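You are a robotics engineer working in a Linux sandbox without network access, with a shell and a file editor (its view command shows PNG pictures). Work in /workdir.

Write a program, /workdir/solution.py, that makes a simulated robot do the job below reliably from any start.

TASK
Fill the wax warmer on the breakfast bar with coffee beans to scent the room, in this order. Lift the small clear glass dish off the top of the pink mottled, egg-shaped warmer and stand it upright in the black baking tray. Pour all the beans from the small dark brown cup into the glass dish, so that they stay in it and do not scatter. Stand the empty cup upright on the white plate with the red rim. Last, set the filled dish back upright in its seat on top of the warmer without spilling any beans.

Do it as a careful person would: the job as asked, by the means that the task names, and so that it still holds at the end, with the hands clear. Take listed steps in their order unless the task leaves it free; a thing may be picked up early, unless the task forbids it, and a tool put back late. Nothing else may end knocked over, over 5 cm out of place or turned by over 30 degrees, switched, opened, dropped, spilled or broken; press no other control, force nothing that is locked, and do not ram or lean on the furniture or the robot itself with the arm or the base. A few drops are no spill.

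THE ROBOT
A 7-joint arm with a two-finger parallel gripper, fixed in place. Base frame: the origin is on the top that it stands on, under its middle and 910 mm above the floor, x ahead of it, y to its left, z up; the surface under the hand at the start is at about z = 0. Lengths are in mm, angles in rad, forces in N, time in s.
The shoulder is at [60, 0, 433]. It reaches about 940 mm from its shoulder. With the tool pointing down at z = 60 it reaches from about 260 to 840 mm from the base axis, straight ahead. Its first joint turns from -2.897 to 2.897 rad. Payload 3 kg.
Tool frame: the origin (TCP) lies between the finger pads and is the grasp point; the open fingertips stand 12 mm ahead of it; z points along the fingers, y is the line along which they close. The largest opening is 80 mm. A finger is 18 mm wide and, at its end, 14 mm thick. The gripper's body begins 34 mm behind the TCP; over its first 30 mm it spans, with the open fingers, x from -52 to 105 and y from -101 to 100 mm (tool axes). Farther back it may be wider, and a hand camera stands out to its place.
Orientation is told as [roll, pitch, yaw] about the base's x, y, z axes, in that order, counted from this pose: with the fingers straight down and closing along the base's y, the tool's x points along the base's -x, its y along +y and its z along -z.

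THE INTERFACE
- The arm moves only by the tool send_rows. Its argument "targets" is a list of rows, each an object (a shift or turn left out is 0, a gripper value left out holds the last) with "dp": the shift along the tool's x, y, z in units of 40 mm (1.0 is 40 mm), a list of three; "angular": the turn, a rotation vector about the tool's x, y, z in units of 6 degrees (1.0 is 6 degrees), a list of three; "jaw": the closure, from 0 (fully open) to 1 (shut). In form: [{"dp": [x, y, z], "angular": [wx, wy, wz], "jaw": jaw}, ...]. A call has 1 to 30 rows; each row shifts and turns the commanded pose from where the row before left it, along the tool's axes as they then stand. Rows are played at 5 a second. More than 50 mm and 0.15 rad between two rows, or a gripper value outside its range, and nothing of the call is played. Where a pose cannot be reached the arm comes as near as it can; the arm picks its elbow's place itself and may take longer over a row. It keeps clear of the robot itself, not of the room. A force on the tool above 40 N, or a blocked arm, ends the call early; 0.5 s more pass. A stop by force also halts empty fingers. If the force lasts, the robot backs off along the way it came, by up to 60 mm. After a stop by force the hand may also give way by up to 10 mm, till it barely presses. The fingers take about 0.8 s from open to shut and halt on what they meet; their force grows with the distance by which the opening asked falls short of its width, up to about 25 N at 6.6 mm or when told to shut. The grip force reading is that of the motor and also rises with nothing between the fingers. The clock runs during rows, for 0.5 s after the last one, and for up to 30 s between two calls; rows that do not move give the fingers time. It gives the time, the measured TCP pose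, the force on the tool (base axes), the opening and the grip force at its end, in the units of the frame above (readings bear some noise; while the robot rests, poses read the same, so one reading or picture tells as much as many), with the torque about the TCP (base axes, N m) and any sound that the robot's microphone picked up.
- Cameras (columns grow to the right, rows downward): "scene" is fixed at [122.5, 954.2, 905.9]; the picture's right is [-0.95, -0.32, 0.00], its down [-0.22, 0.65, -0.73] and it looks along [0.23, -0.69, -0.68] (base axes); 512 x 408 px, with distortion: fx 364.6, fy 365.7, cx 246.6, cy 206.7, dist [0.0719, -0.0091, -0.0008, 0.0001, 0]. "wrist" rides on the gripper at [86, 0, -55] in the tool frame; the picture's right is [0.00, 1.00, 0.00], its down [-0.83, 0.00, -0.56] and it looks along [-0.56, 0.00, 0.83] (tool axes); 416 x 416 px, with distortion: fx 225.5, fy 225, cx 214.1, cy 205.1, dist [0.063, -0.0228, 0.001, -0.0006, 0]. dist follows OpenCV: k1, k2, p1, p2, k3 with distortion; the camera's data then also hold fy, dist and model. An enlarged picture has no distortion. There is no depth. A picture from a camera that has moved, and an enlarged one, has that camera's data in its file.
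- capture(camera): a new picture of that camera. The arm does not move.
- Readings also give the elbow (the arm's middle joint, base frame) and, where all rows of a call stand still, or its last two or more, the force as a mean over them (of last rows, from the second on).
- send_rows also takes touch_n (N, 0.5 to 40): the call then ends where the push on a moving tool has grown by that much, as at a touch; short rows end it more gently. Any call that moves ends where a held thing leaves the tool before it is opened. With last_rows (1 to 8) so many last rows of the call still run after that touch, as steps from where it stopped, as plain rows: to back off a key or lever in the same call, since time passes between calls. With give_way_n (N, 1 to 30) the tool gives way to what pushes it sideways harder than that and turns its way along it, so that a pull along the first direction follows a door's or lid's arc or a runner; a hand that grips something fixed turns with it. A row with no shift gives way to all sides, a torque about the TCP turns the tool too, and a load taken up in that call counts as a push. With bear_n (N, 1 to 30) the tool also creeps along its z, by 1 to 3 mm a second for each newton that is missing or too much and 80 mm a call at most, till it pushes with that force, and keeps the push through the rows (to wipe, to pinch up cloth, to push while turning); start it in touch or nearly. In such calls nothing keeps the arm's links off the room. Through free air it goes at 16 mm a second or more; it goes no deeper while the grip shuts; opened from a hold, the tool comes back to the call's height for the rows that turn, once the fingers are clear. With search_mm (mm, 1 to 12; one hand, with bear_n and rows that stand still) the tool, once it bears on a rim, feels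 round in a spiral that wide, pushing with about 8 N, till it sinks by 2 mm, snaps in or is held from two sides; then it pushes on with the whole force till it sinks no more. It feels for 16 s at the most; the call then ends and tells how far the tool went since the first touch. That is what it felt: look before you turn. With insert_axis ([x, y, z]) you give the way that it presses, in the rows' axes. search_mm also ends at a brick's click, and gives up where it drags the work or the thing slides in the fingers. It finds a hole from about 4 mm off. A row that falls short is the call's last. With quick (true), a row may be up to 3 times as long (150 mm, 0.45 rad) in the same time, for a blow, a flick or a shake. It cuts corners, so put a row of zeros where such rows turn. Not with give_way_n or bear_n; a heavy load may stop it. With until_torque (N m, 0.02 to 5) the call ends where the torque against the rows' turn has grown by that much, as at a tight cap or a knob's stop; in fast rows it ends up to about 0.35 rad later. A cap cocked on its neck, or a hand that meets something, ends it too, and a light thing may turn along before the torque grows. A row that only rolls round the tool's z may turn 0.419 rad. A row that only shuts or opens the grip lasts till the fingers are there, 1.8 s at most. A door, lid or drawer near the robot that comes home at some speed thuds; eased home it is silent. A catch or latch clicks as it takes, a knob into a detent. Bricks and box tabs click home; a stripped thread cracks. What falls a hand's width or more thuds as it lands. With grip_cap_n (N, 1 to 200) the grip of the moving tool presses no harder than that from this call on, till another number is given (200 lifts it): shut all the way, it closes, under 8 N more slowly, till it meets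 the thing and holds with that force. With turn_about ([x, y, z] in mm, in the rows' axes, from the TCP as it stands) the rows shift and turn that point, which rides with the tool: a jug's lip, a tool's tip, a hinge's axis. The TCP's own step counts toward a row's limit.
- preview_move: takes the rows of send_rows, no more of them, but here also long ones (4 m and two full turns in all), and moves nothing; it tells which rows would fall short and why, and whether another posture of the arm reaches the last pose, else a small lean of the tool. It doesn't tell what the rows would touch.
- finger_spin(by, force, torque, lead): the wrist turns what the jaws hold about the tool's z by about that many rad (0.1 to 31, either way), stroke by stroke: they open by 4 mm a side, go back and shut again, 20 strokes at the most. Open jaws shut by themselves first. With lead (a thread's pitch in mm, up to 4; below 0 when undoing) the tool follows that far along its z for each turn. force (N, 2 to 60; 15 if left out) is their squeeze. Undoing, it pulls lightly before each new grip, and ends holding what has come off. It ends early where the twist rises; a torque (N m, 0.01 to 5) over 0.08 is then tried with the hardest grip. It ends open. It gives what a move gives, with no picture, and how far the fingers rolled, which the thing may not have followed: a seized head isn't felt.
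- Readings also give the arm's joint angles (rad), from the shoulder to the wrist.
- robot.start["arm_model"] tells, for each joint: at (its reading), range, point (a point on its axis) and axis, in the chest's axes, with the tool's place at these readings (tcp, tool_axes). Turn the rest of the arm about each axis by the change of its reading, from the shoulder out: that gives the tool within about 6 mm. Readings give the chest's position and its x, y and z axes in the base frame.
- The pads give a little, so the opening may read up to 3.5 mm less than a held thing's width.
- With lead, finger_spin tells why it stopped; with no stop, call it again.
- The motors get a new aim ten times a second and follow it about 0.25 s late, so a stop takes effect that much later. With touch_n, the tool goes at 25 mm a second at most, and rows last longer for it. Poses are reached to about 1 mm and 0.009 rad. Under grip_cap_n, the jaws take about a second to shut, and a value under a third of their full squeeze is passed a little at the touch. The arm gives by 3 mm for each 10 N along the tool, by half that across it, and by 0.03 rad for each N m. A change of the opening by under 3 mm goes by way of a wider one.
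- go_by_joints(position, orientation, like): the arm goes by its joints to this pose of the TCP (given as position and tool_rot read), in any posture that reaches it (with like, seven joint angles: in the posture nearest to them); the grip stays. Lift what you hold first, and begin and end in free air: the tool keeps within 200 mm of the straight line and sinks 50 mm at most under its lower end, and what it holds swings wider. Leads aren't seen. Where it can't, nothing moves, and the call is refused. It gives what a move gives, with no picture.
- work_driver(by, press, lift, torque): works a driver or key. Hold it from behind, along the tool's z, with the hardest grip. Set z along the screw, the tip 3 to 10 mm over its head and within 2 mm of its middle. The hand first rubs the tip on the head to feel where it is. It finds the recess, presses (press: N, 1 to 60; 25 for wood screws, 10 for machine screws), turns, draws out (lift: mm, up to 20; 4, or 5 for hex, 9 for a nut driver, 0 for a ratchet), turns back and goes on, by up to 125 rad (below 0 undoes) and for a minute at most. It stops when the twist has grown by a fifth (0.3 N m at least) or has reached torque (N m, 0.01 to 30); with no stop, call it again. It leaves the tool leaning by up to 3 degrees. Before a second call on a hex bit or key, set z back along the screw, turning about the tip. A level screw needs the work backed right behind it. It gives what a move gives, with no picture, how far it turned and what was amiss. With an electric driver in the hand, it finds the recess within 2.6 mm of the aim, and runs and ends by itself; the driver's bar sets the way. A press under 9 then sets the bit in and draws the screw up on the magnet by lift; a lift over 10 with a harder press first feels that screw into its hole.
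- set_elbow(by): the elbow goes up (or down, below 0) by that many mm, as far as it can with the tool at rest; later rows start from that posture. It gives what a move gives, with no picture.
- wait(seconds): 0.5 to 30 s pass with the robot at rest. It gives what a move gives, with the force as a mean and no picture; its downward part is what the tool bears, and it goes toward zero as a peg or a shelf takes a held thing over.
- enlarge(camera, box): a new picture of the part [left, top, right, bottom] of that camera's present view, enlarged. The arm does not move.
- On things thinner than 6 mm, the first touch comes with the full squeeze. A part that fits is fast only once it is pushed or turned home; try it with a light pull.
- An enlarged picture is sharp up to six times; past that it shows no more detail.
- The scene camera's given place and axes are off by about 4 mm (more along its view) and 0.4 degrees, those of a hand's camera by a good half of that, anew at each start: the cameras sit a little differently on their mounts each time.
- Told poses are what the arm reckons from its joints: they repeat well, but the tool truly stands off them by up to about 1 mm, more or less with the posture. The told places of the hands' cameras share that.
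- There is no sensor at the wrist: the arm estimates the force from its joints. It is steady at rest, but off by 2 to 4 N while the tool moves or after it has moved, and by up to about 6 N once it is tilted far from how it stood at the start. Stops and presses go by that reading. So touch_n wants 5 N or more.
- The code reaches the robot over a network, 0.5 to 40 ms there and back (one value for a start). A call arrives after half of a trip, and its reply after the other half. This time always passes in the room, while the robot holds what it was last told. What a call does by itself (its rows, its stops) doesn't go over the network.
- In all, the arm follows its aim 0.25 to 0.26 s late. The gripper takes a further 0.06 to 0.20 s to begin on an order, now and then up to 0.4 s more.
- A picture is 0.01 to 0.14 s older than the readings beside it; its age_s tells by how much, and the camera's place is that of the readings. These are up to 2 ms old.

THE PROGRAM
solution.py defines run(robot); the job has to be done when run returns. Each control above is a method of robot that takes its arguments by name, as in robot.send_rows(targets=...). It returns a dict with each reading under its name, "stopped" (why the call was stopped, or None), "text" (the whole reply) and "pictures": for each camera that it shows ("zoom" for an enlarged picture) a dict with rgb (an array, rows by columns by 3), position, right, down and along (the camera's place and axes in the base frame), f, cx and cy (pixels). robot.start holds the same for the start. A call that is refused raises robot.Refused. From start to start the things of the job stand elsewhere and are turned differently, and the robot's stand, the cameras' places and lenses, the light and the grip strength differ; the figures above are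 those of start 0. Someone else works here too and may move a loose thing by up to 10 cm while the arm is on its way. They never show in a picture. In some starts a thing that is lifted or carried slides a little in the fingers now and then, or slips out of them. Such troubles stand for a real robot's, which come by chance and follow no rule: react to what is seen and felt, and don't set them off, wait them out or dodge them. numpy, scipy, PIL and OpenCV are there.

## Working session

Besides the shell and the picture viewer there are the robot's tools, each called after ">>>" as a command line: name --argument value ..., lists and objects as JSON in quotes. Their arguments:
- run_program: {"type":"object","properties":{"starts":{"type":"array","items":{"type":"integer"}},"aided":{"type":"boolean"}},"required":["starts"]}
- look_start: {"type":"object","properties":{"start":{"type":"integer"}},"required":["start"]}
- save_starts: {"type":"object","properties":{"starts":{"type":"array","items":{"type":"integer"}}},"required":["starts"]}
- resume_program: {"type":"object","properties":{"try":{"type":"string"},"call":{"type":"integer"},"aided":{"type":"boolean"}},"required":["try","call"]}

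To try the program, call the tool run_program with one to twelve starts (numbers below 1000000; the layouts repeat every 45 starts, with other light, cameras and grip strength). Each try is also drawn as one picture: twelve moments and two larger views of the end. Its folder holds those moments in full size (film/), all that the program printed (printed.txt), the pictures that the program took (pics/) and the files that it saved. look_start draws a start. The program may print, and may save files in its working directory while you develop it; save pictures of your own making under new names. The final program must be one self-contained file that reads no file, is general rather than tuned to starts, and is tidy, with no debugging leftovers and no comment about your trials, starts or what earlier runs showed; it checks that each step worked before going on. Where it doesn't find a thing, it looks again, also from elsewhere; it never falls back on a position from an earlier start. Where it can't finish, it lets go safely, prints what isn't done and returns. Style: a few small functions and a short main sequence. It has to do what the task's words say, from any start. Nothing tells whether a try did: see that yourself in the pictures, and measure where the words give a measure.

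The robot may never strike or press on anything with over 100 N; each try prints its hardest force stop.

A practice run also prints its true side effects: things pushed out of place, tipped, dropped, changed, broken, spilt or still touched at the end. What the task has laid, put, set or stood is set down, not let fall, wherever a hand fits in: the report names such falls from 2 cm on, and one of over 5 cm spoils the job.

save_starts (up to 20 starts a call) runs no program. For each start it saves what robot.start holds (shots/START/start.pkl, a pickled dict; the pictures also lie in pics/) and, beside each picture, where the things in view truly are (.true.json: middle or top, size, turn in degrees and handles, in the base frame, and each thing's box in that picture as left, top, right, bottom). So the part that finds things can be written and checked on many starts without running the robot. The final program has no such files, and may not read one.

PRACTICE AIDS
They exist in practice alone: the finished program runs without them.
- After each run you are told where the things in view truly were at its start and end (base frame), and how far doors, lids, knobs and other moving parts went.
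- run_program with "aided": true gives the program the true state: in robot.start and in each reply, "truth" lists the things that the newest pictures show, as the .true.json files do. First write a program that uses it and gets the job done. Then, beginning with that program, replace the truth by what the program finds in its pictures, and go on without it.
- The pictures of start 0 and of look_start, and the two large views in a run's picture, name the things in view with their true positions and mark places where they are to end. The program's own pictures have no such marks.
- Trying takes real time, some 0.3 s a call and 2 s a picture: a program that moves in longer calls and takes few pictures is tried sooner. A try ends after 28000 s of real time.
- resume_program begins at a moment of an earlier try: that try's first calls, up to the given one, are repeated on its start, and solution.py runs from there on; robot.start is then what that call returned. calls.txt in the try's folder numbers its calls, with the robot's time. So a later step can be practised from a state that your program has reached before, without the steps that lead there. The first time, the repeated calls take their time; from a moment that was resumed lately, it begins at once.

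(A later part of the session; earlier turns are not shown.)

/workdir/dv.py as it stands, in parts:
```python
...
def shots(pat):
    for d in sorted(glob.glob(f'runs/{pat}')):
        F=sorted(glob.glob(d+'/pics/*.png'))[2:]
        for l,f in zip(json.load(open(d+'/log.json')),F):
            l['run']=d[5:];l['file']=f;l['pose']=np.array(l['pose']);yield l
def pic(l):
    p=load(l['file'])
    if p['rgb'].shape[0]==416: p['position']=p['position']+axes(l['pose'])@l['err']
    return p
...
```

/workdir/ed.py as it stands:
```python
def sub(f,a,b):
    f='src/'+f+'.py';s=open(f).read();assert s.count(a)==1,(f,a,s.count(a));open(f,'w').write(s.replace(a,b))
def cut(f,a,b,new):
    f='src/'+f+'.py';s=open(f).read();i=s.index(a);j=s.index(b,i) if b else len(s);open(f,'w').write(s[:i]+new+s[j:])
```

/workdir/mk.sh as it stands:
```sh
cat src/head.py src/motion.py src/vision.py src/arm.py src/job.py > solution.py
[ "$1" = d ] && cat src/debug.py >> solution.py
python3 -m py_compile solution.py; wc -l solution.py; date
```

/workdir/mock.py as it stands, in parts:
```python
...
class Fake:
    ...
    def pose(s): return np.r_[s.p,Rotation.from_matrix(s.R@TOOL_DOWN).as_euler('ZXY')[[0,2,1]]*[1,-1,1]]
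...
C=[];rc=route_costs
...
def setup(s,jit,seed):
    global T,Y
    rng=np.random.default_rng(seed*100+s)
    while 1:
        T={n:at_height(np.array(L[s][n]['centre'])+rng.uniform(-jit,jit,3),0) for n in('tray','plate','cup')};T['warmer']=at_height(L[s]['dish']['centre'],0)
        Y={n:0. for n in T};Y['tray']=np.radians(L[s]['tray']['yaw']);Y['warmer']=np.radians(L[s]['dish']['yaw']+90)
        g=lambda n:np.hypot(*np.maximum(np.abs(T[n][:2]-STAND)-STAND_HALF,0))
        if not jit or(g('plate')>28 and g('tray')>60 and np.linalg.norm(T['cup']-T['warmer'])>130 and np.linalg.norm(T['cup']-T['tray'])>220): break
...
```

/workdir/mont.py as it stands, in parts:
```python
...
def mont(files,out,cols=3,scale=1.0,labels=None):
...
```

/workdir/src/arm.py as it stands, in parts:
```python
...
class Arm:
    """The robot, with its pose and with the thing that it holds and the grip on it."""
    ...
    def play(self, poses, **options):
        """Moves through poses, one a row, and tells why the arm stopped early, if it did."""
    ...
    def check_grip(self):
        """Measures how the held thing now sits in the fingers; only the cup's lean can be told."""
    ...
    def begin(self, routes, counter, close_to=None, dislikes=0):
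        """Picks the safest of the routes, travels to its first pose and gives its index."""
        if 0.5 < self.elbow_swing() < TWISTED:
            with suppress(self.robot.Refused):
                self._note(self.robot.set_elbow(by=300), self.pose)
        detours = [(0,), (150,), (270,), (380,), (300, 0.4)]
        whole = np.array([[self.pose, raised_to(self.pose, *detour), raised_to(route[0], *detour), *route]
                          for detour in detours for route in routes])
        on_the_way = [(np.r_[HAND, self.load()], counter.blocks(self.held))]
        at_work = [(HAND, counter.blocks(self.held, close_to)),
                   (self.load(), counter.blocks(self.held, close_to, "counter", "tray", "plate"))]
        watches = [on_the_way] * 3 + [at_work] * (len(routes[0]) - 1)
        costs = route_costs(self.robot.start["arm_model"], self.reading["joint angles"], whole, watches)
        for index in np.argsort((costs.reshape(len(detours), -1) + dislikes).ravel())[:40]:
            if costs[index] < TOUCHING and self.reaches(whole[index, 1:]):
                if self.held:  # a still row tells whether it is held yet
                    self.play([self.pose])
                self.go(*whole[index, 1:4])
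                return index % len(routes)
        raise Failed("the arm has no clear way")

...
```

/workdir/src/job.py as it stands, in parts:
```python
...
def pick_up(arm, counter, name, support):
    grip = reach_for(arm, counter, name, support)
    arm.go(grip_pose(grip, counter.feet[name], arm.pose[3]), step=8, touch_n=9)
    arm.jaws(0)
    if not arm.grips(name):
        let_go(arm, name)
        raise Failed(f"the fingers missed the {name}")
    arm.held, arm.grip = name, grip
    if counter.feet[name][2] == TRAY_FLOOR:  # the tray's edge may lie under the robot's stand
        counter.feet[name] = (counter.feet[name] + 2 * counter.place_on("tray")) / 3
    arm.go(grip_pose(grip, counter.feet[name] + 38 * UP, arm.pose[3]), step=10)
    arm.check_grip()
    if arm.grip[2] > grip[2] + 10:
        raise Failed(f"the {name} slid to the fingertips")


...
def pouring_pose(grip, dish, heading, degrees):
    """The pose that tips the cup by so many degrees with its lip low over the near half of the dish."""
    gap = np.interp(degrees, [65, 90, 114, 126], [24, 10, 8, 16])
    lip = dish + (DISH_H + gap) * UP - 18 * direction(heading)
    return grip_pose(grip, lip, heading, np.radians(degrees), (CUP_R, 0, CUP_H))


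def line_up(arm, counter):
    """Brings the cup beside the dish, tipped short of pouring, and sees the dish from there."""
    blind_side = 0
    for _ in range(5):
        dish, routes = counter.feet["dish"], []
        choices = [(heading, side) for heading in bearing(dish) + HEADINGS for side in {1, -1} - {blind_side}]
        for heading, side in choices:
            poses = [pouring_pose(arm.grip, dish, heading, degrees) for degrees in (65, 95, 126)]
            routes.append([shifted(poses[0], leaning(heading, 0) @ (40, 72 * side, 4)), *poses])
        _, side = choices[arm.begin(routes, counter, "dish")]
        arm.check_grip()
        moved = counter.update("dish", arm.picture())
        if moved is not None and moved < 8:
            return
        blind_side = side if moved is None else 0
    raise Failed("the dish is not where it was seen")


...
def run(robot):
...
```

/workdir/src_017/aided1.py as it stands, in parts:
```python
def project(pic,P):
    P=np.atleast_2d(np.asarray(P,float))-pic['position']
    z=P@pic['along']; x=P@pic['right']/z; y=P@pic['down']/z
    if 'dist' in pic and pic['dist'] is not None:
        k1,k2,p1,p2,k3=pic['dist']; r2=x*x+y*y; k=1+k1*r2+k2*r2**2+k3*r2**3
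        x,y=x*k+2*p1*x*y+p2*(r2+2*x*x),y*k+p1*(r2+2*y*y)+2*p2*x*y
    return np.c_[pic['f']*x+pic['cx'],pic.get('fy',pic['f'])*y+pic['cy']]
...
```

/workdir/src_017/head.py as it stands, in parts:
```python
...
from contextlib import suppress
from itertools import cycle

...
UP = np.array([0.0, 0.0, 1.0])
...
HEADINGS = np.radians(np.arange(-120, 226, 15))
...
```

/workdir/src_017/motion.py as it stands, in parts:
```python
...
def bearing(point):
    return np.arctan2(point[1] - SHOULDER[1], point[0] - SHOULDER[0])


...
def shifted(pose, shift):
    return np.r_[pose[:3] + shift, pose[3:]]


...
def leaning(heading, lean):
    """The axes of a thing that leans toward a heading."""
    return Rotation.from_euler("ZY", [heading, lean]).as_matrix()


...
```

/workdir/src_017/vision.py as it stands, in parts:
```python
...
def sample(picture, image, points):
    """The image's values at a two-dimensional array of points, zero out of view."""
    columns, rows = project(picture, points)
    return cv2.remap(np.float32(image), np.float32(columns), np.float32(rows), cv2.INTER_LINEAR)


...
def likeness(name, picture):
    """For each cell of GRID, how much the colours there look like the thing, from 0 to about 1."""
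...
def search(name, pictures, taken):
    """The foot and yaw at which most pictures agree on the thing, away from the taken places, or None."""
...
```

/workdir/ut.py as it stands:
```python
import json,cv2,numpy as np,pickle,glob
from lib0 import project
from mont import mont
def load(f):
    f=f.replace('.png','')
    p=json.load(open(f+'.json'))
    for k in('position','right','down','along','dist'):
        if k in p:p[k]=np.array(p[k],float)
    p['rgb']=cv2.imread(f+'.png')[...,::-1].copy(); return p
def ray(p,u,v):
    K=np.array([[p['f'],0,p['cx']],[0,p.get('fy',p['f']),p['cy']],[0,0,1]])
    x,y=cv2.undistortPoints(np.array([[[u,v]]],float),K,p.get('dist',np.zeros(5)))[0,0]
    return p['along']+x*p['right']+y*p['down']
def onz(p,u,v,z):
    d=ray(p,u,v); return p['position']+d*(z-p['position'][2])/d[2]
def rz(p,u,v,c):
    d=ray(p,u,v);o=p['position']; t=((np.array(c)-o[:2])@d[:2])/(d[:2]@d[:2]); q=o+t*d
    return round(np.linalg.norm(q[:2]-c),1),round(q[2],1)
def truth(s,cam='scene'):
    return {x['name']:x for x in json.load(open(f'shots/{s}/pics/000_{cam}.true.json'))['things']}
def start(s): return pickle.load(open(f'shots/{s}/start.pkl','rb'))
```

View /workdir/v/a.png

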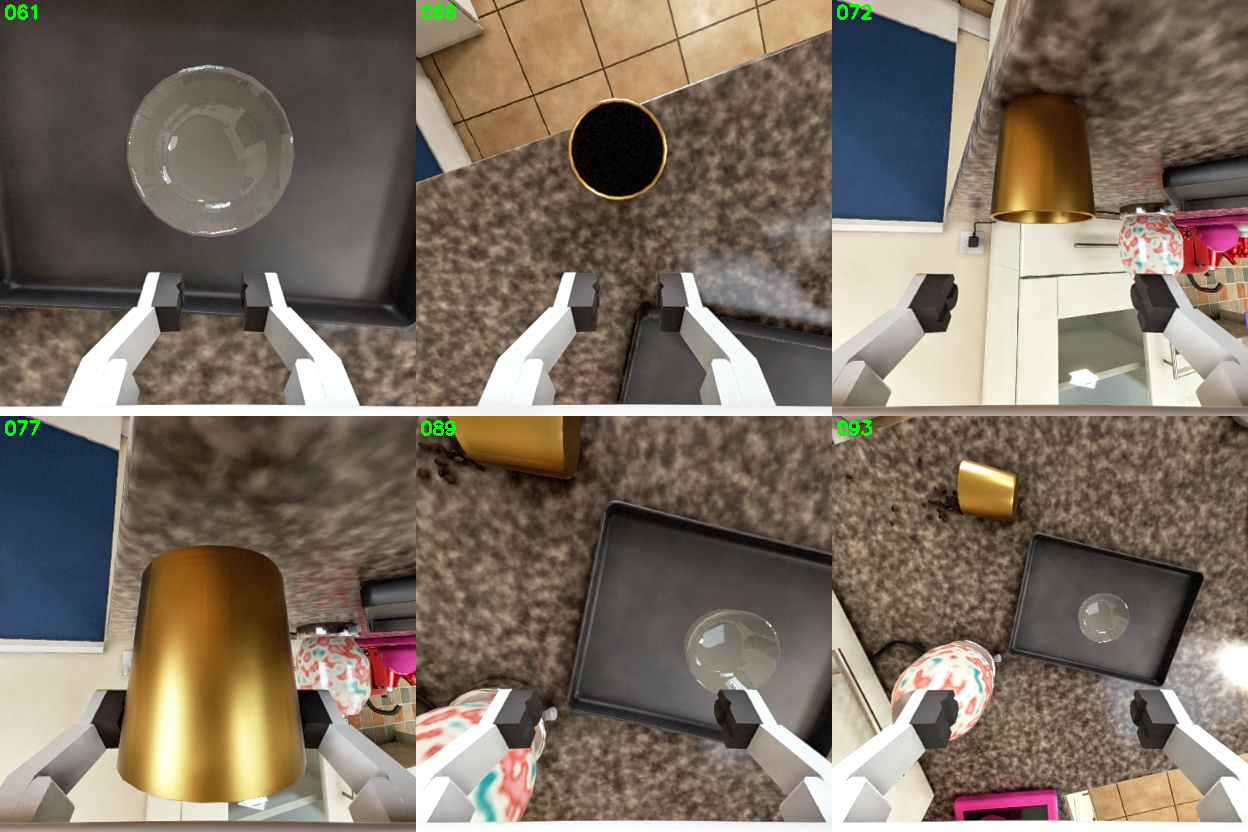

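```bash
cd /workdir && cp good_019.py solution.py; n=$(grep -n "left the tool" runs/020_start200/dbg.txt | cut -d: -f1); sed -n "$((n-9)),$((n+32))p" runs/020_start200/dbg.txt | cut -c1-210; echo; grep -B3 -H "left the tool" runs/0*/dbg.txt | cut -c1-240
```

```text
85 128.0 [568, -504, 160] [56, -22, 0] F [-1, 0, 0] w 26.5 q [-0.6, 0.9, -0.1, 1.5, -0.4, 0.8, -1.4]    
86 128.8 [567, -504, 163] [55, -22, 0] F [-1, 0, -1] w 26.5 q [-0.6, 0.9, -0.1, 1.5, -0.4, 0.8, -1.4]    
   @update cup pic 87 moved 9.0 scores [0.68, 0.68] err [0.0, 0.6]
88 130.3 [566, -504, 162] [55, -22, 0] F [-1, -1, 0] w 79.8 q [-0.6, 0.9, -0.1, 1.5, -0.4, 0.8, -1.4]    
   cost 0.06 n 59
90 135.9 [484, -569, 119] [11, 45, 0] F [-2, 0, 1] w 79.8 q [-1.5, 1.0, 0.6, 1.6, 0.6, 0.5, -1.9]    
   @ahead cup pic 91 True 0.54 [-3.1, -0.6] err [-1.4, 0.0]
92 140.4 [537, -559, 64] [11, 45, 0] F [0, 1, 2] w 79.8 q [-1.4, 1.2, 0.6, 1.4, 0.6, 0.5, -1.9]    
93 141.8 [537, -559, 64] [11, 45, 0] F [0, 0, 2] w 68.9 q [-1.4, 1.2, 0.6, 1.4, 0.6, 0.5, -1.9]    
94 144.5 [536, -559, 102] [11, 45, 0] F [-2, 0, 2] w 0.0 q [-1.4, 1.1, 0.6, 1.5, 0.6, 0.5, -1.9] inhand [42, 4, 48] tilt 0  stopped in row 7: the held thing left the tool; the commanded pose is now the measured
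95 145.9 [536, -559, 102] [11, 45, 0] F [-2, 0, 2] w 80.0 q [-1.4, 1.1, 0.6, 1.5, 0.6, 0.5, -1.9]    
96 148.2 [482, -570, 157] [11, 45, 0] F [-1, 0, 2] w 80.0 q [-1.5, 1.0, 0.6, 1.7, 0.6, 0.5, -1.9]    
97 149.6 [482, -569, 187] [11, 45, 0] F [-1, 0, 0] w 80.0 q [-1.6, 0.9, 0.6, 1.7, 0.6, 0.6, -1.9]    
98 150.7 [483, -569, 187] [11, 45, 0] F [-1, 0, 1] w 80.0 q [-1.3, 0.8, 0.3, 1.7, 0.9, 0.7, -2.0]  ELBOW  
   cost 0.03 n 336
100 156.7 [571, -510, 163] [56, -22, 0] F [-2, -1, 1] w 80.0 q [-0.5, 0.9, -0.3, 1.5, -0.2, 0.8, -1.5]    
   @update cup pic 101 moved 4.5 scores [0.67, 0.67] err [-0.2, 0.6]
102 157.6 [571, -510, 162] [56, -21, 0] F [-2, -2, 1] w 80.0 q [-0.5, 0.9, -0.3, 1.5, -0.2, 0.8, -1.5]    
   cost 0.05 n 56
104 162.6 [487, -579, 119] [26, 45, 0] F [-3, -1, 2] w 80.0 q [-1.3, 1.1, 0.3, 1.4, 0.7, 0.9, -2.1]    
   @ahead cup pic 105 True 0.53 [5.1, 0.8] err [1.8, 2.0]
106 167.3 [539, -554, 64] [26, 45, 0] F [-2, 0, 1] w 80.0 q [-1.2, 1.2, 0.4, 1.3, 0.7, 0.8, -2.1]    
107 168.7 [540, -554, 64] [26, 45, 0] F [-2, 0, 2] w 71.0 q [-1.2, 1.2, 0.4, 1.3, 0.7, 0.8, -2.1]    
108 170.7 [539, -553, 102] [26, 45, 0] F [-1, 0, -1] w 71.0 q [-1.3, 1.1, 0.4, 1.3, 0.7, 0.8, -2.0] inhand [20, 0, 18] tilt 0   
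   @grip cup pic 109 [0.55, 0.55] [1.1, 0.0, 62.2] 42.9 err [1.1, 0.5, 1.6] lean -2.1 0
   cost 0.13 n 141
111 172.2 [539, -553, 102] [26, 45, 0] F [-2, 0, -1] w 71.0 q [-1.3, 1.1, 0.4, 1.3, 0.7, 0.8, -2.0] inhand [20, 0, 18] tilt 0   
112 173.1 [539, -553, 150] [26, 45, 0] F [-1, 0, 0] w 71.0 q [-1.3, 1.0, 0.4, 1.4, 0.7, 0.8, -2.0] inhand [20, -1, 18] tilt 0   
113 178.2 [564, -252, 149] [64, -22, 0] F [0, -2, -2] w 71.0 q [-0.1, 0.6, -0.3, 2.1, -0.4, 0.5, -1.1] inhand [20, 0, 18] tilt 67   
114 179.2 [565, -250, 98] [64, -22, 0] F [-2, -1, -1] w 71.0 q [-0.1, 0.7, -0.3, 2.1, -0.4, 0.5, -1.1] inhand [20, 0, 18] tilt 67   
   @grip cup pic 115 [0.57, 0.57] [2.4, 0.0, 63.1] 43.3 err [0.3, 1.2, 0.5] lean 65.1 67
   @update dish pic 116 moved 0.8 scores [0.33, 0.33] err [0.1, 0.0]
117 181.7 [482, -254, 93] [64, -22, 0] F [-1, -2, 0] w 71.0 q [-0.0, 0.6, -0.4, 2.3, -0.5, 0.3, -1.1] inhand [20, -1, 17] tilt 67   
118 184.3 [490, -242, 87] [64, -49, 0] F [-1, -2, -1] w 71.0 q [0.4, 0.9, -0.7, 2.2, -0.6, 0.6, -0.7] inhand [20, 0, 17] tilt 94   
   @grip cup pic 119 [0.59, 0.59] [3.0, 0.0, 63.1] 41.3 err [0.3, 0.3, -0.2] lean 90.0 94
120 191.1 [497, -225, 93] [65, -85, 0] F [-1, -3, -1] w 70.9 q [0.6, 1.2, -0.7, 1.9, -0.6, 1.2, -0.6] inhand [20, 0, 17] tilt 129   
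121 192.4 [496, -224, 92] [64, -85, 0] F [-1, -3, 0] w 70.9 q [0.6, 1.2, -0.7, 1.9, -0.6, 1.2, -0.6] inhand [20, 0, 17] tilt 129   
122 196.2 [484, -254, 92] [64, -24, 0] F [-1, -1, -1] w 70.9 q [0.0, 0.6, -0.5, 2.3, -0.5, 0.3, -1.0] inhand [20, 0, 17] tilt 69   
123 197.9 [565, -250, 98] [64, -22, 0] F [-1, -1, -1] w 70.9 q [-0.1, 0.7, -0.3, 2.1, -0.4, 0.5, -1.1] inhand [19, 0, 17] tilt 66   
   cost 0.71 n 48
126 199.0 [565, -250, 98] [64, -22, 0] F [-1, -1, -1] w 70.9 q [-0.1, 0.7, -0.3, 2.1, -0.4, 0.5, -1.1] inhand [20, 0, 18] tilt 66   
127 201.2 [542, -239, 300] [64, -22, 0] F [-1, -1, -2] w 70.9 q [-0.0, 0.2, -0.4, 2.2, -0.4, 0.8, -1.2] inhand [20, 0, 17] tilt 66   

runs/011_start21/dbg.txt-   @update cup pic 113 moved 270.8 scores [0.21, 0.48] err [-197.2, 213.9]
runs/011_start21/dbg.txt-   cost 1.85 n 224
runs/011_start21/dbg.txt-115 177.7 [421, -433, 332] [5, -22, 0] F [2, -2, -2] w 67.5 q [-1.1, 0.3, 0.3, 1.9, -0.4, 1.2, -0.7] inhand [18, 0, 20] tilt 67   
runs/011_start21/dbg.txt:116 181.0 [374, -402, 322] [40, -10, 0] F [0, -1, 1] w 0.0 q [-1.2, 0.0, 0.3, 2.3, -0.3, 0.8, -1.4] inhand [-10, -10, 286] tilt 0  stopped in row 14: the held thing left the tool; the commanded pose is now the measu
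--
runs/011_start41/dbg.txt-63 98.2 [230, -526, 103] [18, 45, 0] F [0, 0, -2] w 69.7 q [-1.6, 0.7, 0.2, 2.0, 0.9, 0.9, -2.5] inhand [18, 0, 21] tilt 0   
runs/011_start41/dbg.txt-   @grip cup pic 64 0.61 [-1.8, 0.0, 63.6] 42.9 err [1.0, 0.8, 1.7] lean -2.1 0
runs/011_start41/dbg.txt-   cost 0.14 n 130
runs/011_start41/dbg.txt:66 101.5 [369, -446, 109] [29, 15, 0] F [0, -1, -1] w 0.0 q [-1.0, 0.6, 0.1, 2.2, 0.6, 0.4, -2.1] inhand [121, 6, 41] tilt 0  stopped in row 11: the held thing left the tool; the commanded pose is now the measured o
--
runs/011_start41/dbg.txt-   cost 0.02 n 10
runs/011_start41/dbg.txt-151 215.7 [15, 346, 419] [98, -8, 0] F [3, 0, 0] w 67.5 q [1.0, -0.6, 0.6, 2.6, 0.4, 1.3, -0.3] inhand [17, 0, 20] tilt 52   
runs/011_start41/dbg.txt-   cost 0.05 n 10
runs/011_start41/dbg.txt:154 218.3 [266, 282, 421] [54, -9, 0] F [0, 0, 0] w 0.0 q [0.6, -0.6, 0.4, 2.6, 0.2, 1.2, -0.2] inhand [68, 121, 403] tilt 87  stopped in row 11: the held thing left the tool; the commanded pose is now the measured 
--
runs/013_start130/dbg.txt-67 100.9 [753, 284, 103] [83, 45, 0] F [-1, -2, -2] w 70.7 q [0.0, 1.1, 0.3, 1.4, 0.9, 0.6, -2.0] inhand [17, 1, 20] tilt 0 ELBOW  
runs/013_start130/dbg.txt-   cost 0.13 n 123
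runs/013_start130/dbg.txt-69 102.2 [752, 285, 150] [83, 45, 0] F [1, -3, -2] w 64.6 q [0.0, 1.0, 0.3, 1.5, 0.9, 0.6, -1.9] inhand [74, 15, 81] tilt 5   
runs/013_start130/dbg.txt:70 103.4 [750, 288, 149] [83, 44, 0] F [-2, -2, -3] w 0.0 q [0.0, 1.0, 0.3, 1.5, 0.8, 0.6, -1.9] inhand [77, 7, 81] tilt 0  stopped in row 4: the held thing left the tool; the commanded pose is now the measured one
--
runs/013_start96/dbg.txt-   @grip cup pic 67 0.59 [-1.9, 0.0, 61.0] 44.1 err [0.4, 1.1, 2.8] lean -0.9 0
runs/013_start96/dbg.txt-68 100.6 [677, 56, 102] [96, 45, 0] F [0, 1, -1] w 70.7 q [-0.4, 0.9, 0.3, 1.7, 0.7, 0.9, -2.3] inhand [18, 1, 19] tilt 0 ELBOW  
runs/013_start96/dbg.txt-   cost 0.14 n 107
runs/013_start96/dbg.txt:70 103.0 [677, 55, 269] [96, 45, 0] F [0, 1, -1] w 0.0 q [-0.4, 0.6, 0.4, 1.8, 0.7, 1.1, -2.2] inhand [161, 10, 167] tilt 0  stopped in row 6: the held thing left the tool; the commanded pose is now the measured one
--
runs/016_start129/dbg.txt-   @ahead cup pic 62 True 0.54 [-2.6, -0.1] err [-0.2, -0.8]
runs/016_start129/dbg.txt-63 104.6 [472, -47, 64] [84, 45, 0] F [2, -2, 2] w 79.9 q [0.2, 0.7, -0.5, 2.3, 1.4, 1.1, -3.0]    
runs/016_start129/dbg.txt-64 106.3 [472, -47, 65] [84, 45, 0] F [1, -1, 6] w 69.3 q [0.2, 0.7, -0.5, 2.3, 1.4, 1.1, -3.0]    
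runs/016_start129/dbg.txt:65 109.0 [472, -47, 102] [84, 45, 0] F [2, 0, 1] w 0.0 q [0.2, 0.6, -0.5, 2.4, 1.4, 1.1, -2.9] inhand [47, 6, 44] tilt 0  stopped in row 6: the held thing left the tool; the commanded pose is now the measured one 
--
runs/018_start141/dbg.txt-   @grip cup pic 120 [0.17, 0.17] [-2.0, 0.0, 64.0] 45.0 err [-3.3, 0.4, 37.7] lean -0.1 0
runs/018_start141/dbg.txt-121 178.7 [674, 54, 102] [65, 45, 0] F [0, -1, -2] w 0.0 q [-0.3, 0.8, 0.3, 1.9, 1.3, 0.6, -2.4] inhand [43, -4, 47] tilt 0 ELBOW  
runs/018_start141/dbg.txt-   cost 0.15 n 100
runs/018_start141/dbg.txt:123 179.9 [674, 54, 102] [65, 45, 0] F [0, -1, -2] w 0.0 q [-0.3, 0.8, 0.3, 1.9, 1.3, 0.6, -2.4] inhand [43, -4, 47] tilt 0  stopped in row 1: the held thing left the tool; the commanded pose is now the measured on
--
runs/018_start154/dbg.txt-   @grip cup pic 124 [0.55, 0.55] [-1.7, 0.0, 62.7] 43.5 err [0.9, -0.7, 1.7] lean -1.4 0
runs/018_start154/dbg.txt-   cost 0.16 n 148
runs/018_start154/dbg.txt-126 206.4 [13, -747, 102] [-63, 45, 0] F [-1, 1, -1] w 68.0 q [-1.7, 1.0, 0.1, 1.5, 1.7, 0.3, -2.1] inhand [18, -1, 20] tilt 0   
runs/018_start154/dbg.txt:127 208.4 [14, -746, 269] [-64, 45, 0] F [-1, 1, 0] w 0.0 q [-1.6, 0.6, -0.0, 1.7, 1.4, 0.4, -1.7] inhand [161, 9, 166] tilt 0  stopped in row 6: the held thing left the tool; the commanded pose is now the measured
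--
runs/018_start154/dbg.txt-   @ahead dish pic 203 True 0.51 [0.0, 2.5] err [0.0, 1.4]
runs/018_start154/dbg.txt-204 343.3 [84, -469, 33] [51, -30, -6] F [1, 0, 2] w 25.7 q [-1.3, 0.7, -0.2, 2.2, -2.4, 0.3, 0.1]    
runs/018_start154/dbg.txt-205 344.4 [84, -469, 33] [51, -30, -6] F [1, 0, 2] w 6.4 q [-1.3, 0.7, -0.2, 2.2, -2.4, 0.3, 0.1]    
runs/018_start154/dbg.txt:206 346.8 [86, -469, 70] [51, -30, -6] F [1, 1, 1] w 0.0 q [-1.3, 0.6, -0.2, 2.2, -2.3, 0.2, 0.0] inhand [-25, -35, 43] tilt 0  stopped in row 7: the held thing left the tool; the commanded pose is now the measured
--
runs/020_start200/dbg.txt-   @ahead cup pic 91 True 0.54 [-3.1, -0.6] err [-1.4, 0.0]
runs/020_start200/dbg.txt-92 140.4 [537, -559, 64] [11, 45, 0] F [0, 1, 2] w 79.8 q [-1.4, 1.2, 0.6, 1.4, 0.6, 0.5, -1.9]    
runs/020_start200/dbg.txt-93 141.8 [537, -559, 64] [11, 45, 0] F [0, 0, 2] w 68.9 q [-1.4, 1.2, 0.6, 1.4, 0.6, 0.5, -1.9]    
runs/020_start200/dbg.txt:94 144.5 [536, -559, 102] [11, 45, 0] F [-2, 0, 2] w 0.0 q [-1.4, 1.1, 0.6, 1.5, 0.6, 0.5, -1.9] inhand [42, 4, 48] tilt 0  stopped in row 7: the held thing left the tool; the commanded pose is now the measured one
```

```bash
cd /workdir && for n in 077 089; do cat runs/019_start200/pics/${n}_wrist.json | tr -d '\n ' | cut -c1-500; echo; done; ls runs/019_start200/film; cat runs/019_start200/printed.txt
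```

```text
{"position":[447.2,-604.1,80.5],"right":[-0.4338,0.901,-0.0009],"down":[0.1654,0.0806,0.9829],"along":[0.8857,0.4262,-0.1839],"f":225.5,"cx":214.1,"cy":205.1,"fy":225.0,"dist":[0.063,-0.0228,0.001,-0.0006,0],"model":"radial","age_s":0.045}

{"position":[574.8,-317.9,249.4],"right":[-0.9585,0.2852,0.0007],"down":[0.2788,0.936,0.2149],"along":[0.0607,0.2062,-0.9766],"f":225.5,"cx":214.1,"cy":205.1,"fy":225.0,"dist":[0.063,-0.0228,0.001,-0.0006,0],"model":"radial","age_s":0.037}

00_0s.png
01_44s.png
02_95s.png
03_131s.png
04_188s.png
05_242s.png
06_312s.png
07_348s.png
08_404s.png
09_441s.png
10_494s.png
11_534s.png
Trouble: the cup slipped out of the fingers.
Trouble: the cup is not to be seen standing upright.
Trouble: not found: cup.
Trouble: not found: cup.
Trouble: not found: cup.
Not done: pour the beans into the dish; stand the cup on the plate; set the dish back on the warmer; draw the hand clear.
```

```bash
cd /workdir && cp -r src src_019 && cat > e1.py <<'E'
from ed import *
sub('arm','''                if self.held:  # a still row tells whether it is held yet
                    self.play([self.pose])
                self.go(*whole[index, 1:4])
''','''                self.go(*whole[index, 1:4], step=25 if self.held else 45)
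''')
sub('arm','''        for index in np.argsort((costs.reshape(len(detours), -1) + dislikes).ravel())[:40]:
''','''        if self.held:  # things are rather carried low
            dislikes = dislikes + np.array([[detour[0] / 1000] for detour in detours])
        for index in np.argsort((costs.reshape(len(detours), -1) + dislikes).ravel())[:40]:
''')
cut('job','def line_up','        arm.check_grip()\n        moved','''def pouring_route(grip, dish, heading, side, carried):
    """The cup arrives on one side of the dish, tipped by carried degrees, tips short of pouring, and pours."""
    poses = [pouring_pose(grip, dish, heading, degrees) for degrees in (65, 95, 126)]
    arrival, beside = (shifted(poses[0], leaning(heading, 0) @ (40, y * side, z)) for y, z in ((92, 15), (72, 4)))
    arrival[4] += np.radians(65 - carried)
    return [arrival, beside, *poses]


def line_up(arm, counter):
    """Carries the cup beside the dish, as upright as the arm allows, and sees the dish from there."""
    blind_side = 0
    for _ in range(5):
        dish = counter.feet["dish"]
        choices = list(product(bearing(dish) + HEADINGS, {1, -1} - {blind_side}, (0, 30, 65)))
        routes = [pouring_route(arm.grip, dish, *choice) for choice in choices]
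        index = arm.begin(routes, counter, "dish", [carried / 100 for _, _, carried in choices])
        arm.go(routes[index][1])
''')
sub('job','blind_side = side if','blind_side = choices[index][1] if')
sub('head','import cycle','import cycle, product')
E
python3 e1.py && cat > m2.py <<'E'
import sys
A=sys.argv[1:];__name__='x'
exec(open('mock.py').read())
_go=Arm.go
def go(s,*r,**k):
    if s.held=='cup' and len(r)==3: print('  ',sys._getframe(2).f_code.co_name,'z',[int(p[2]) for p in r],'lean',int(np.degrees(s.grip[4]-r[2][4])),'turn',int(np.degrees(r[2][3]-s.pose[3])),C[-1][1],end=' |')
    _go(s,*r,**k)
Arm.go=go
for s in eval(A[0]):
    setup(s,0,0);C.clear();print(s,end=' ');run(Fake(start(s)))
E
nproc; (for k in 0 1 2; do OMP_NUM_THREADS=1 python3 m2.py "range($k,45,3)" > v/m$k.txt 2>&1 & done; wait); cat v/m[012].txt | sort -n | cut -c1-150
```

```text
2
0    line_up z [102, 111, 111] lean 0 turn 14 0.1 |   carry_over z [150, 232, 232] lean 0 turn 73 0.1 |Done: the filled dish sits on the warmer and th
1    line_up z [102, 111, 111] lean 0 turn 15 0.1 |   carry_over z [150, 232, 232] lean 0 turn 153 0.5 |Done: the filled dish sits on the warmer and t
2    line_up z [102, 111, 111] lean 0 turn -49 1.4 |   carry_over z [300, 300, 232] lean 0 turn 192 0.7 |Done: the filled dish sits on the warmer and 
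3    line_up z [102, 111, 111] lean 0 turn -2 0.2 |   carry_over z [150, 232, 232] lean 0 turn 138 0.1 |Done: the filled dish sits on the warmer and t
4    line_up z [102, 111, 111] lean 0 turn -26 0.2 |   carry_over z [100, 232, 232] lean 0 turn 68 0.5 |Done: the filled dish sits on the warmer and t
5    line_up z [102, 111, 111] lean 0 turn 46 0.1 |   carry_over z [100, 232, 232] lean 0 turn 27 0.1 |Done: the filled dish sits on the warmer and th
6    line_up z [150, 150, 111] lean 0 turn 41 0.1 |   carry_over z [150, 232, 232] lean 0 turn 62 0.1 |Done: the filled dish sits on the warmer and th
7    line_up z [101, 111, 111] lean 65 turn -120 0.3 |   carry_over z [150, 232, 232] lean 0 turn 124 1.5 |Done: the filled dish sits on the warmer an
8    line_up z [102, 111, 111] lean 0 turn -1 0.1 |   carry_over z [150, 232, 232] lean 0 turn 104 0.1 |Done: the filled dish sits on the warmer and t
9    line_up z [102, 111, 111] lean 0 turn -2 0.1 |   carry_over z [150, 232, 232] lean 0 turn 158 0.4 |Done: the filled dish sits on the warmer and t
10    line_up z [102, 111, 111] lean 0 turn 48 0.1 |   carry_over z [100, 232, 232] lean 0 turn 119 0.2 |Done: the filled dish sits on the warmer and 
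11    line_up z [102, 111, 111] lean 0 turn 23 0.1 |   carry_over z [100, 232, 232] lean 0 turn 4 0.1 |Done: the filled dish sits on the warmer and th
12    line_up z [102, 111, 111] lean 0 turn -32 0.1 |   carry_over z [100, 232, 232] lean 0 turn 50 0.1 |Done: the filled dish sits on the warmer and 
13    line_up z [102, 111, 111] lean 0 turn 19 0.1 |   carry_over z [100, 232, 232] lean 0 turn 284 0.2 |Done: the filled dish sits on the warmer and 
14    line_up z [101, 111, 111] lean 0 turn 43 0.1 |   carry_over z [100, 232, 232] lean 0 turn 10 0.1 |Done: the filled dish sits on the warmer and t
15    line_up z [150, 150, 111] lean 0 turn 99 0.2 |   carry_over z [150, 232, 232] lean 0 turn 86 0.2 |Done: the filled dish sits on the warmer and t
16    line_up z [102, 111, 111] lean 0 turn 0 0.1 |   carry_over z [100, 232, 232] lean 0 turn 44 0.1 |Done: the filled dish sits on the warmer and th
17    line_up z [102, 111, 111] lean 0 turn 12 0.2 |   carry_over z [100, 232, 232] lean 0 turn -5 0.2 |Done: the filled dish sits on the warmer and t
18    line_up z [102, 111, 111] lean 0 turn 61 0.2 |   carry_over z [100, 232, 232] lean 0 turn -21 0.1 |Done: the filled dish sits on the warmer and 
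19    line_up z [102, 111, 111] lean 0 turn 24 0.1 |   carry_over z [150, 232, 232] lean 0 turn 156 0.2 |Done: the filled dish sits on the warmer and 
20    line_up z [102, 111, 111] lean 0 turn 38 0.1 |   carry_over z [100, 232, 232] lean 0 turn 7 0.1 |Done: the filled dish sits on the warmer and th
21    line_up z [102, 111, 111] lean 0 turn 48 0.1 |   carry_over z [100, 232, 232] lean 0 turn 112 0.1 |Done: the filled dish sits on the warmer and 
22    line_up z [101, 111, 111] lean 65 turn -158 0.5 |   carry_over z [100, 232, 232] lean 0 turn 142 1.7 |Done: the filled dish sits on the warmer a
23    line_up z [102, 111, 111] lean 65 turn -151 0.6 |   carry_over z [100, 232, 232] lean 0 turn 141 0.4 |Done: the filled dish sits on the warmer a
24    line_up z [102, 111, 111] lean 0 turn 16 0.1 |   carry_over z [100, 232, 232] lean 0 turn 36 0.1 |Done: the filled dish sits on the warmer and t
25    line_up z [102, 111, 111] lean 0 turn 26 0.1 |   carry_over z [100, 232, 232] lean 0 turn -19 0.1 |Done: the filled dish sits on the warmer and 
26    line_up z [102, 111, 111] lean 0 turn 35 0.1 |   carry_over z [150, 232, 232] lean 0 turn 141 0.4 |Done: the filled dish sits on the warmer and 
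27    line_up z [270, 270, 111] lean 0 turn 61 0.1 |   carry_over z [150, 232, 232] lean 0 turn 56 0.1 |Done: the filled dish sits on the warmer and t
28    line_up z [150, 150, 111] lean 0 turn -16 0.1 |   carry_over z [150, 232, 232] lean 0 turn 66 0.1 |Done: the filled dish sits on the warmer and 
29    line_up z [102, 111, 111] lean 0 turn 24 0.3 |   carry_over z [100, 232, 232] lean 0 turn 14 0.3 |Done: the filled dish sits on the warmer and t
30    line_up z [150, 150, 111] lean 0 turn 37 0.1 |   carry_over z [150, 232, 232] lean 0 turn 47 0.1 |Done: the filled dish sits on the warmer and t
31    line_up z [102, 111, 111] lean 0 turn -2 0.1 |   carry_over z [100, 232, 232] lean 0 turn 26 0.2 |Done: the filled dish sits on the warmer and t
32    line_up z [102, 111, 111] lean 30 turn -2 1.6 |   carry_over z [100, 232, 232] lean 0 turn 0 1.4 |Done: the filled dish sits on the warmer and t
33    line_up z [101, 111, 111] lean 0 turn 5 0.5 |   carry_over z [100, 232, 232] lean 0 turn 34 0.7 |Done: the filled dish sits on the warmer and th
34    line_up z [150, 150, 111] lean 0 turn 59 0.1 |   carry_over z [150, 232, 232] lean 0 turn 72 0.1 |Done: the filled dish sits on the warmer and t
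35    line_up z [102, 111, 111] lean 65 turn -185 0.2 |   carry_over z [100, 232, 232] lean 0 turn 349 0.2 |Done: the filled dish sits on the warmer a
36    line_up z [101, 111, 111] lean 0 turn 48 0.1 |   carry_over z [100, 232, 232] lean 0 turn 78 0.3 |Done: the filled dish sits on the warmer and t
37    line_up z [102, 111, 111] lean 0 turn -12 0.2 |   carry_over z [100, 232, 232] lean 0 turn -45 0.1 |Done: the filled dish sits on the warmer and
38    line_up z [102, 111, 111] lean 0 turn 33 0.1 |   carry_over z [150, 232, 232] lean 0 turn 67 0.1 |Done: the filled dish sits on the warmer and t
39    line_up z [102, 111, 111] lean 0 turn 24 0.1 |   carry_over z [100, 232, 232] lean 0 turn 12 0.1 |Done: the filled dish sits on the warmer and t
40    line_up z [102, 111, 111] lean 0 turn 56 0.1 |   carry_over z [100, 232, 232] lean 0 turn 58 0.3 |Done: the filled dish sits on the warmer and t
41    line_up z [102, 111, 111] lean 0 turn 40 0.1 |   carry_over z [150, 232, 232] lean 0 turn 152 0.2 |Done: the filled dish sits on the warmer and 
42    line_up z [102, 111, 111] lean 65 turn -220 0.2 |   carry_over z [100, 232, 232] lean 0 turn 295 0.2 |Done: the filled dish sits on the warmer a
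43    line_up z [101, 111, 111] lean 0 turn 48 0.1 |   carry_over z [100, 232, 232] lean 0 turn 76 0.1 |Done: the filled dish sits on the warmer and t
44    line_up z [150, 150, 111] lean 0 turn 50 0.1 |   carry_over z [100, 232, 232] lean 0 turn 161 0.1 |Done: the filled dish sits on the warmer and 
```

```bash
cd /workdir && cat > c3.py <<'E'
exec(open('dv.py').read())
import re,sys
A=[];lab=[]
for d in sorted(glob.glob('runs/'+sys.argv[1])):
    t=open(d+'/dbg.txt').read();s=eval(re.search(r'@survey (.*)',t).group(1));run=d[5:]
    L=list(shots(run))[:5]
    if 'mug' not in s: print('no mug',run);continue
    m=s['mug']
    if len(m)==2: print(run,'err',m);continue
    best=None
    for l in L:
        p=pic(l);u,v=project(p,np.array(m)+46*UP);h,w=p['rgb'].shape[:2]
        k=sample(p,np.ones((h,w)),np.array([[m]])+46*UP)[0,0]*cv2.dilate(likeness('mug',p),np.ones((5,5)))[int((m[0]+340)/4),int((m[1]+1040)/4)]
        if best is None or k>best[0]: best=(k,cv2.getRectSubPix(p['rgb'][...,::-1].copy(),(70,70),(float(u),float(v))))
    A.append(cv2.resize(best[1],(130,130)));lab.append(run[9:])
mont(A,'v/a.png',10,1,lab)
E
python3 c3.py '01[3-6]*'; sh mk.sh d
```

```text
882 solution.py
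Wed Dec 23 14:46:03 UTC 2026
```

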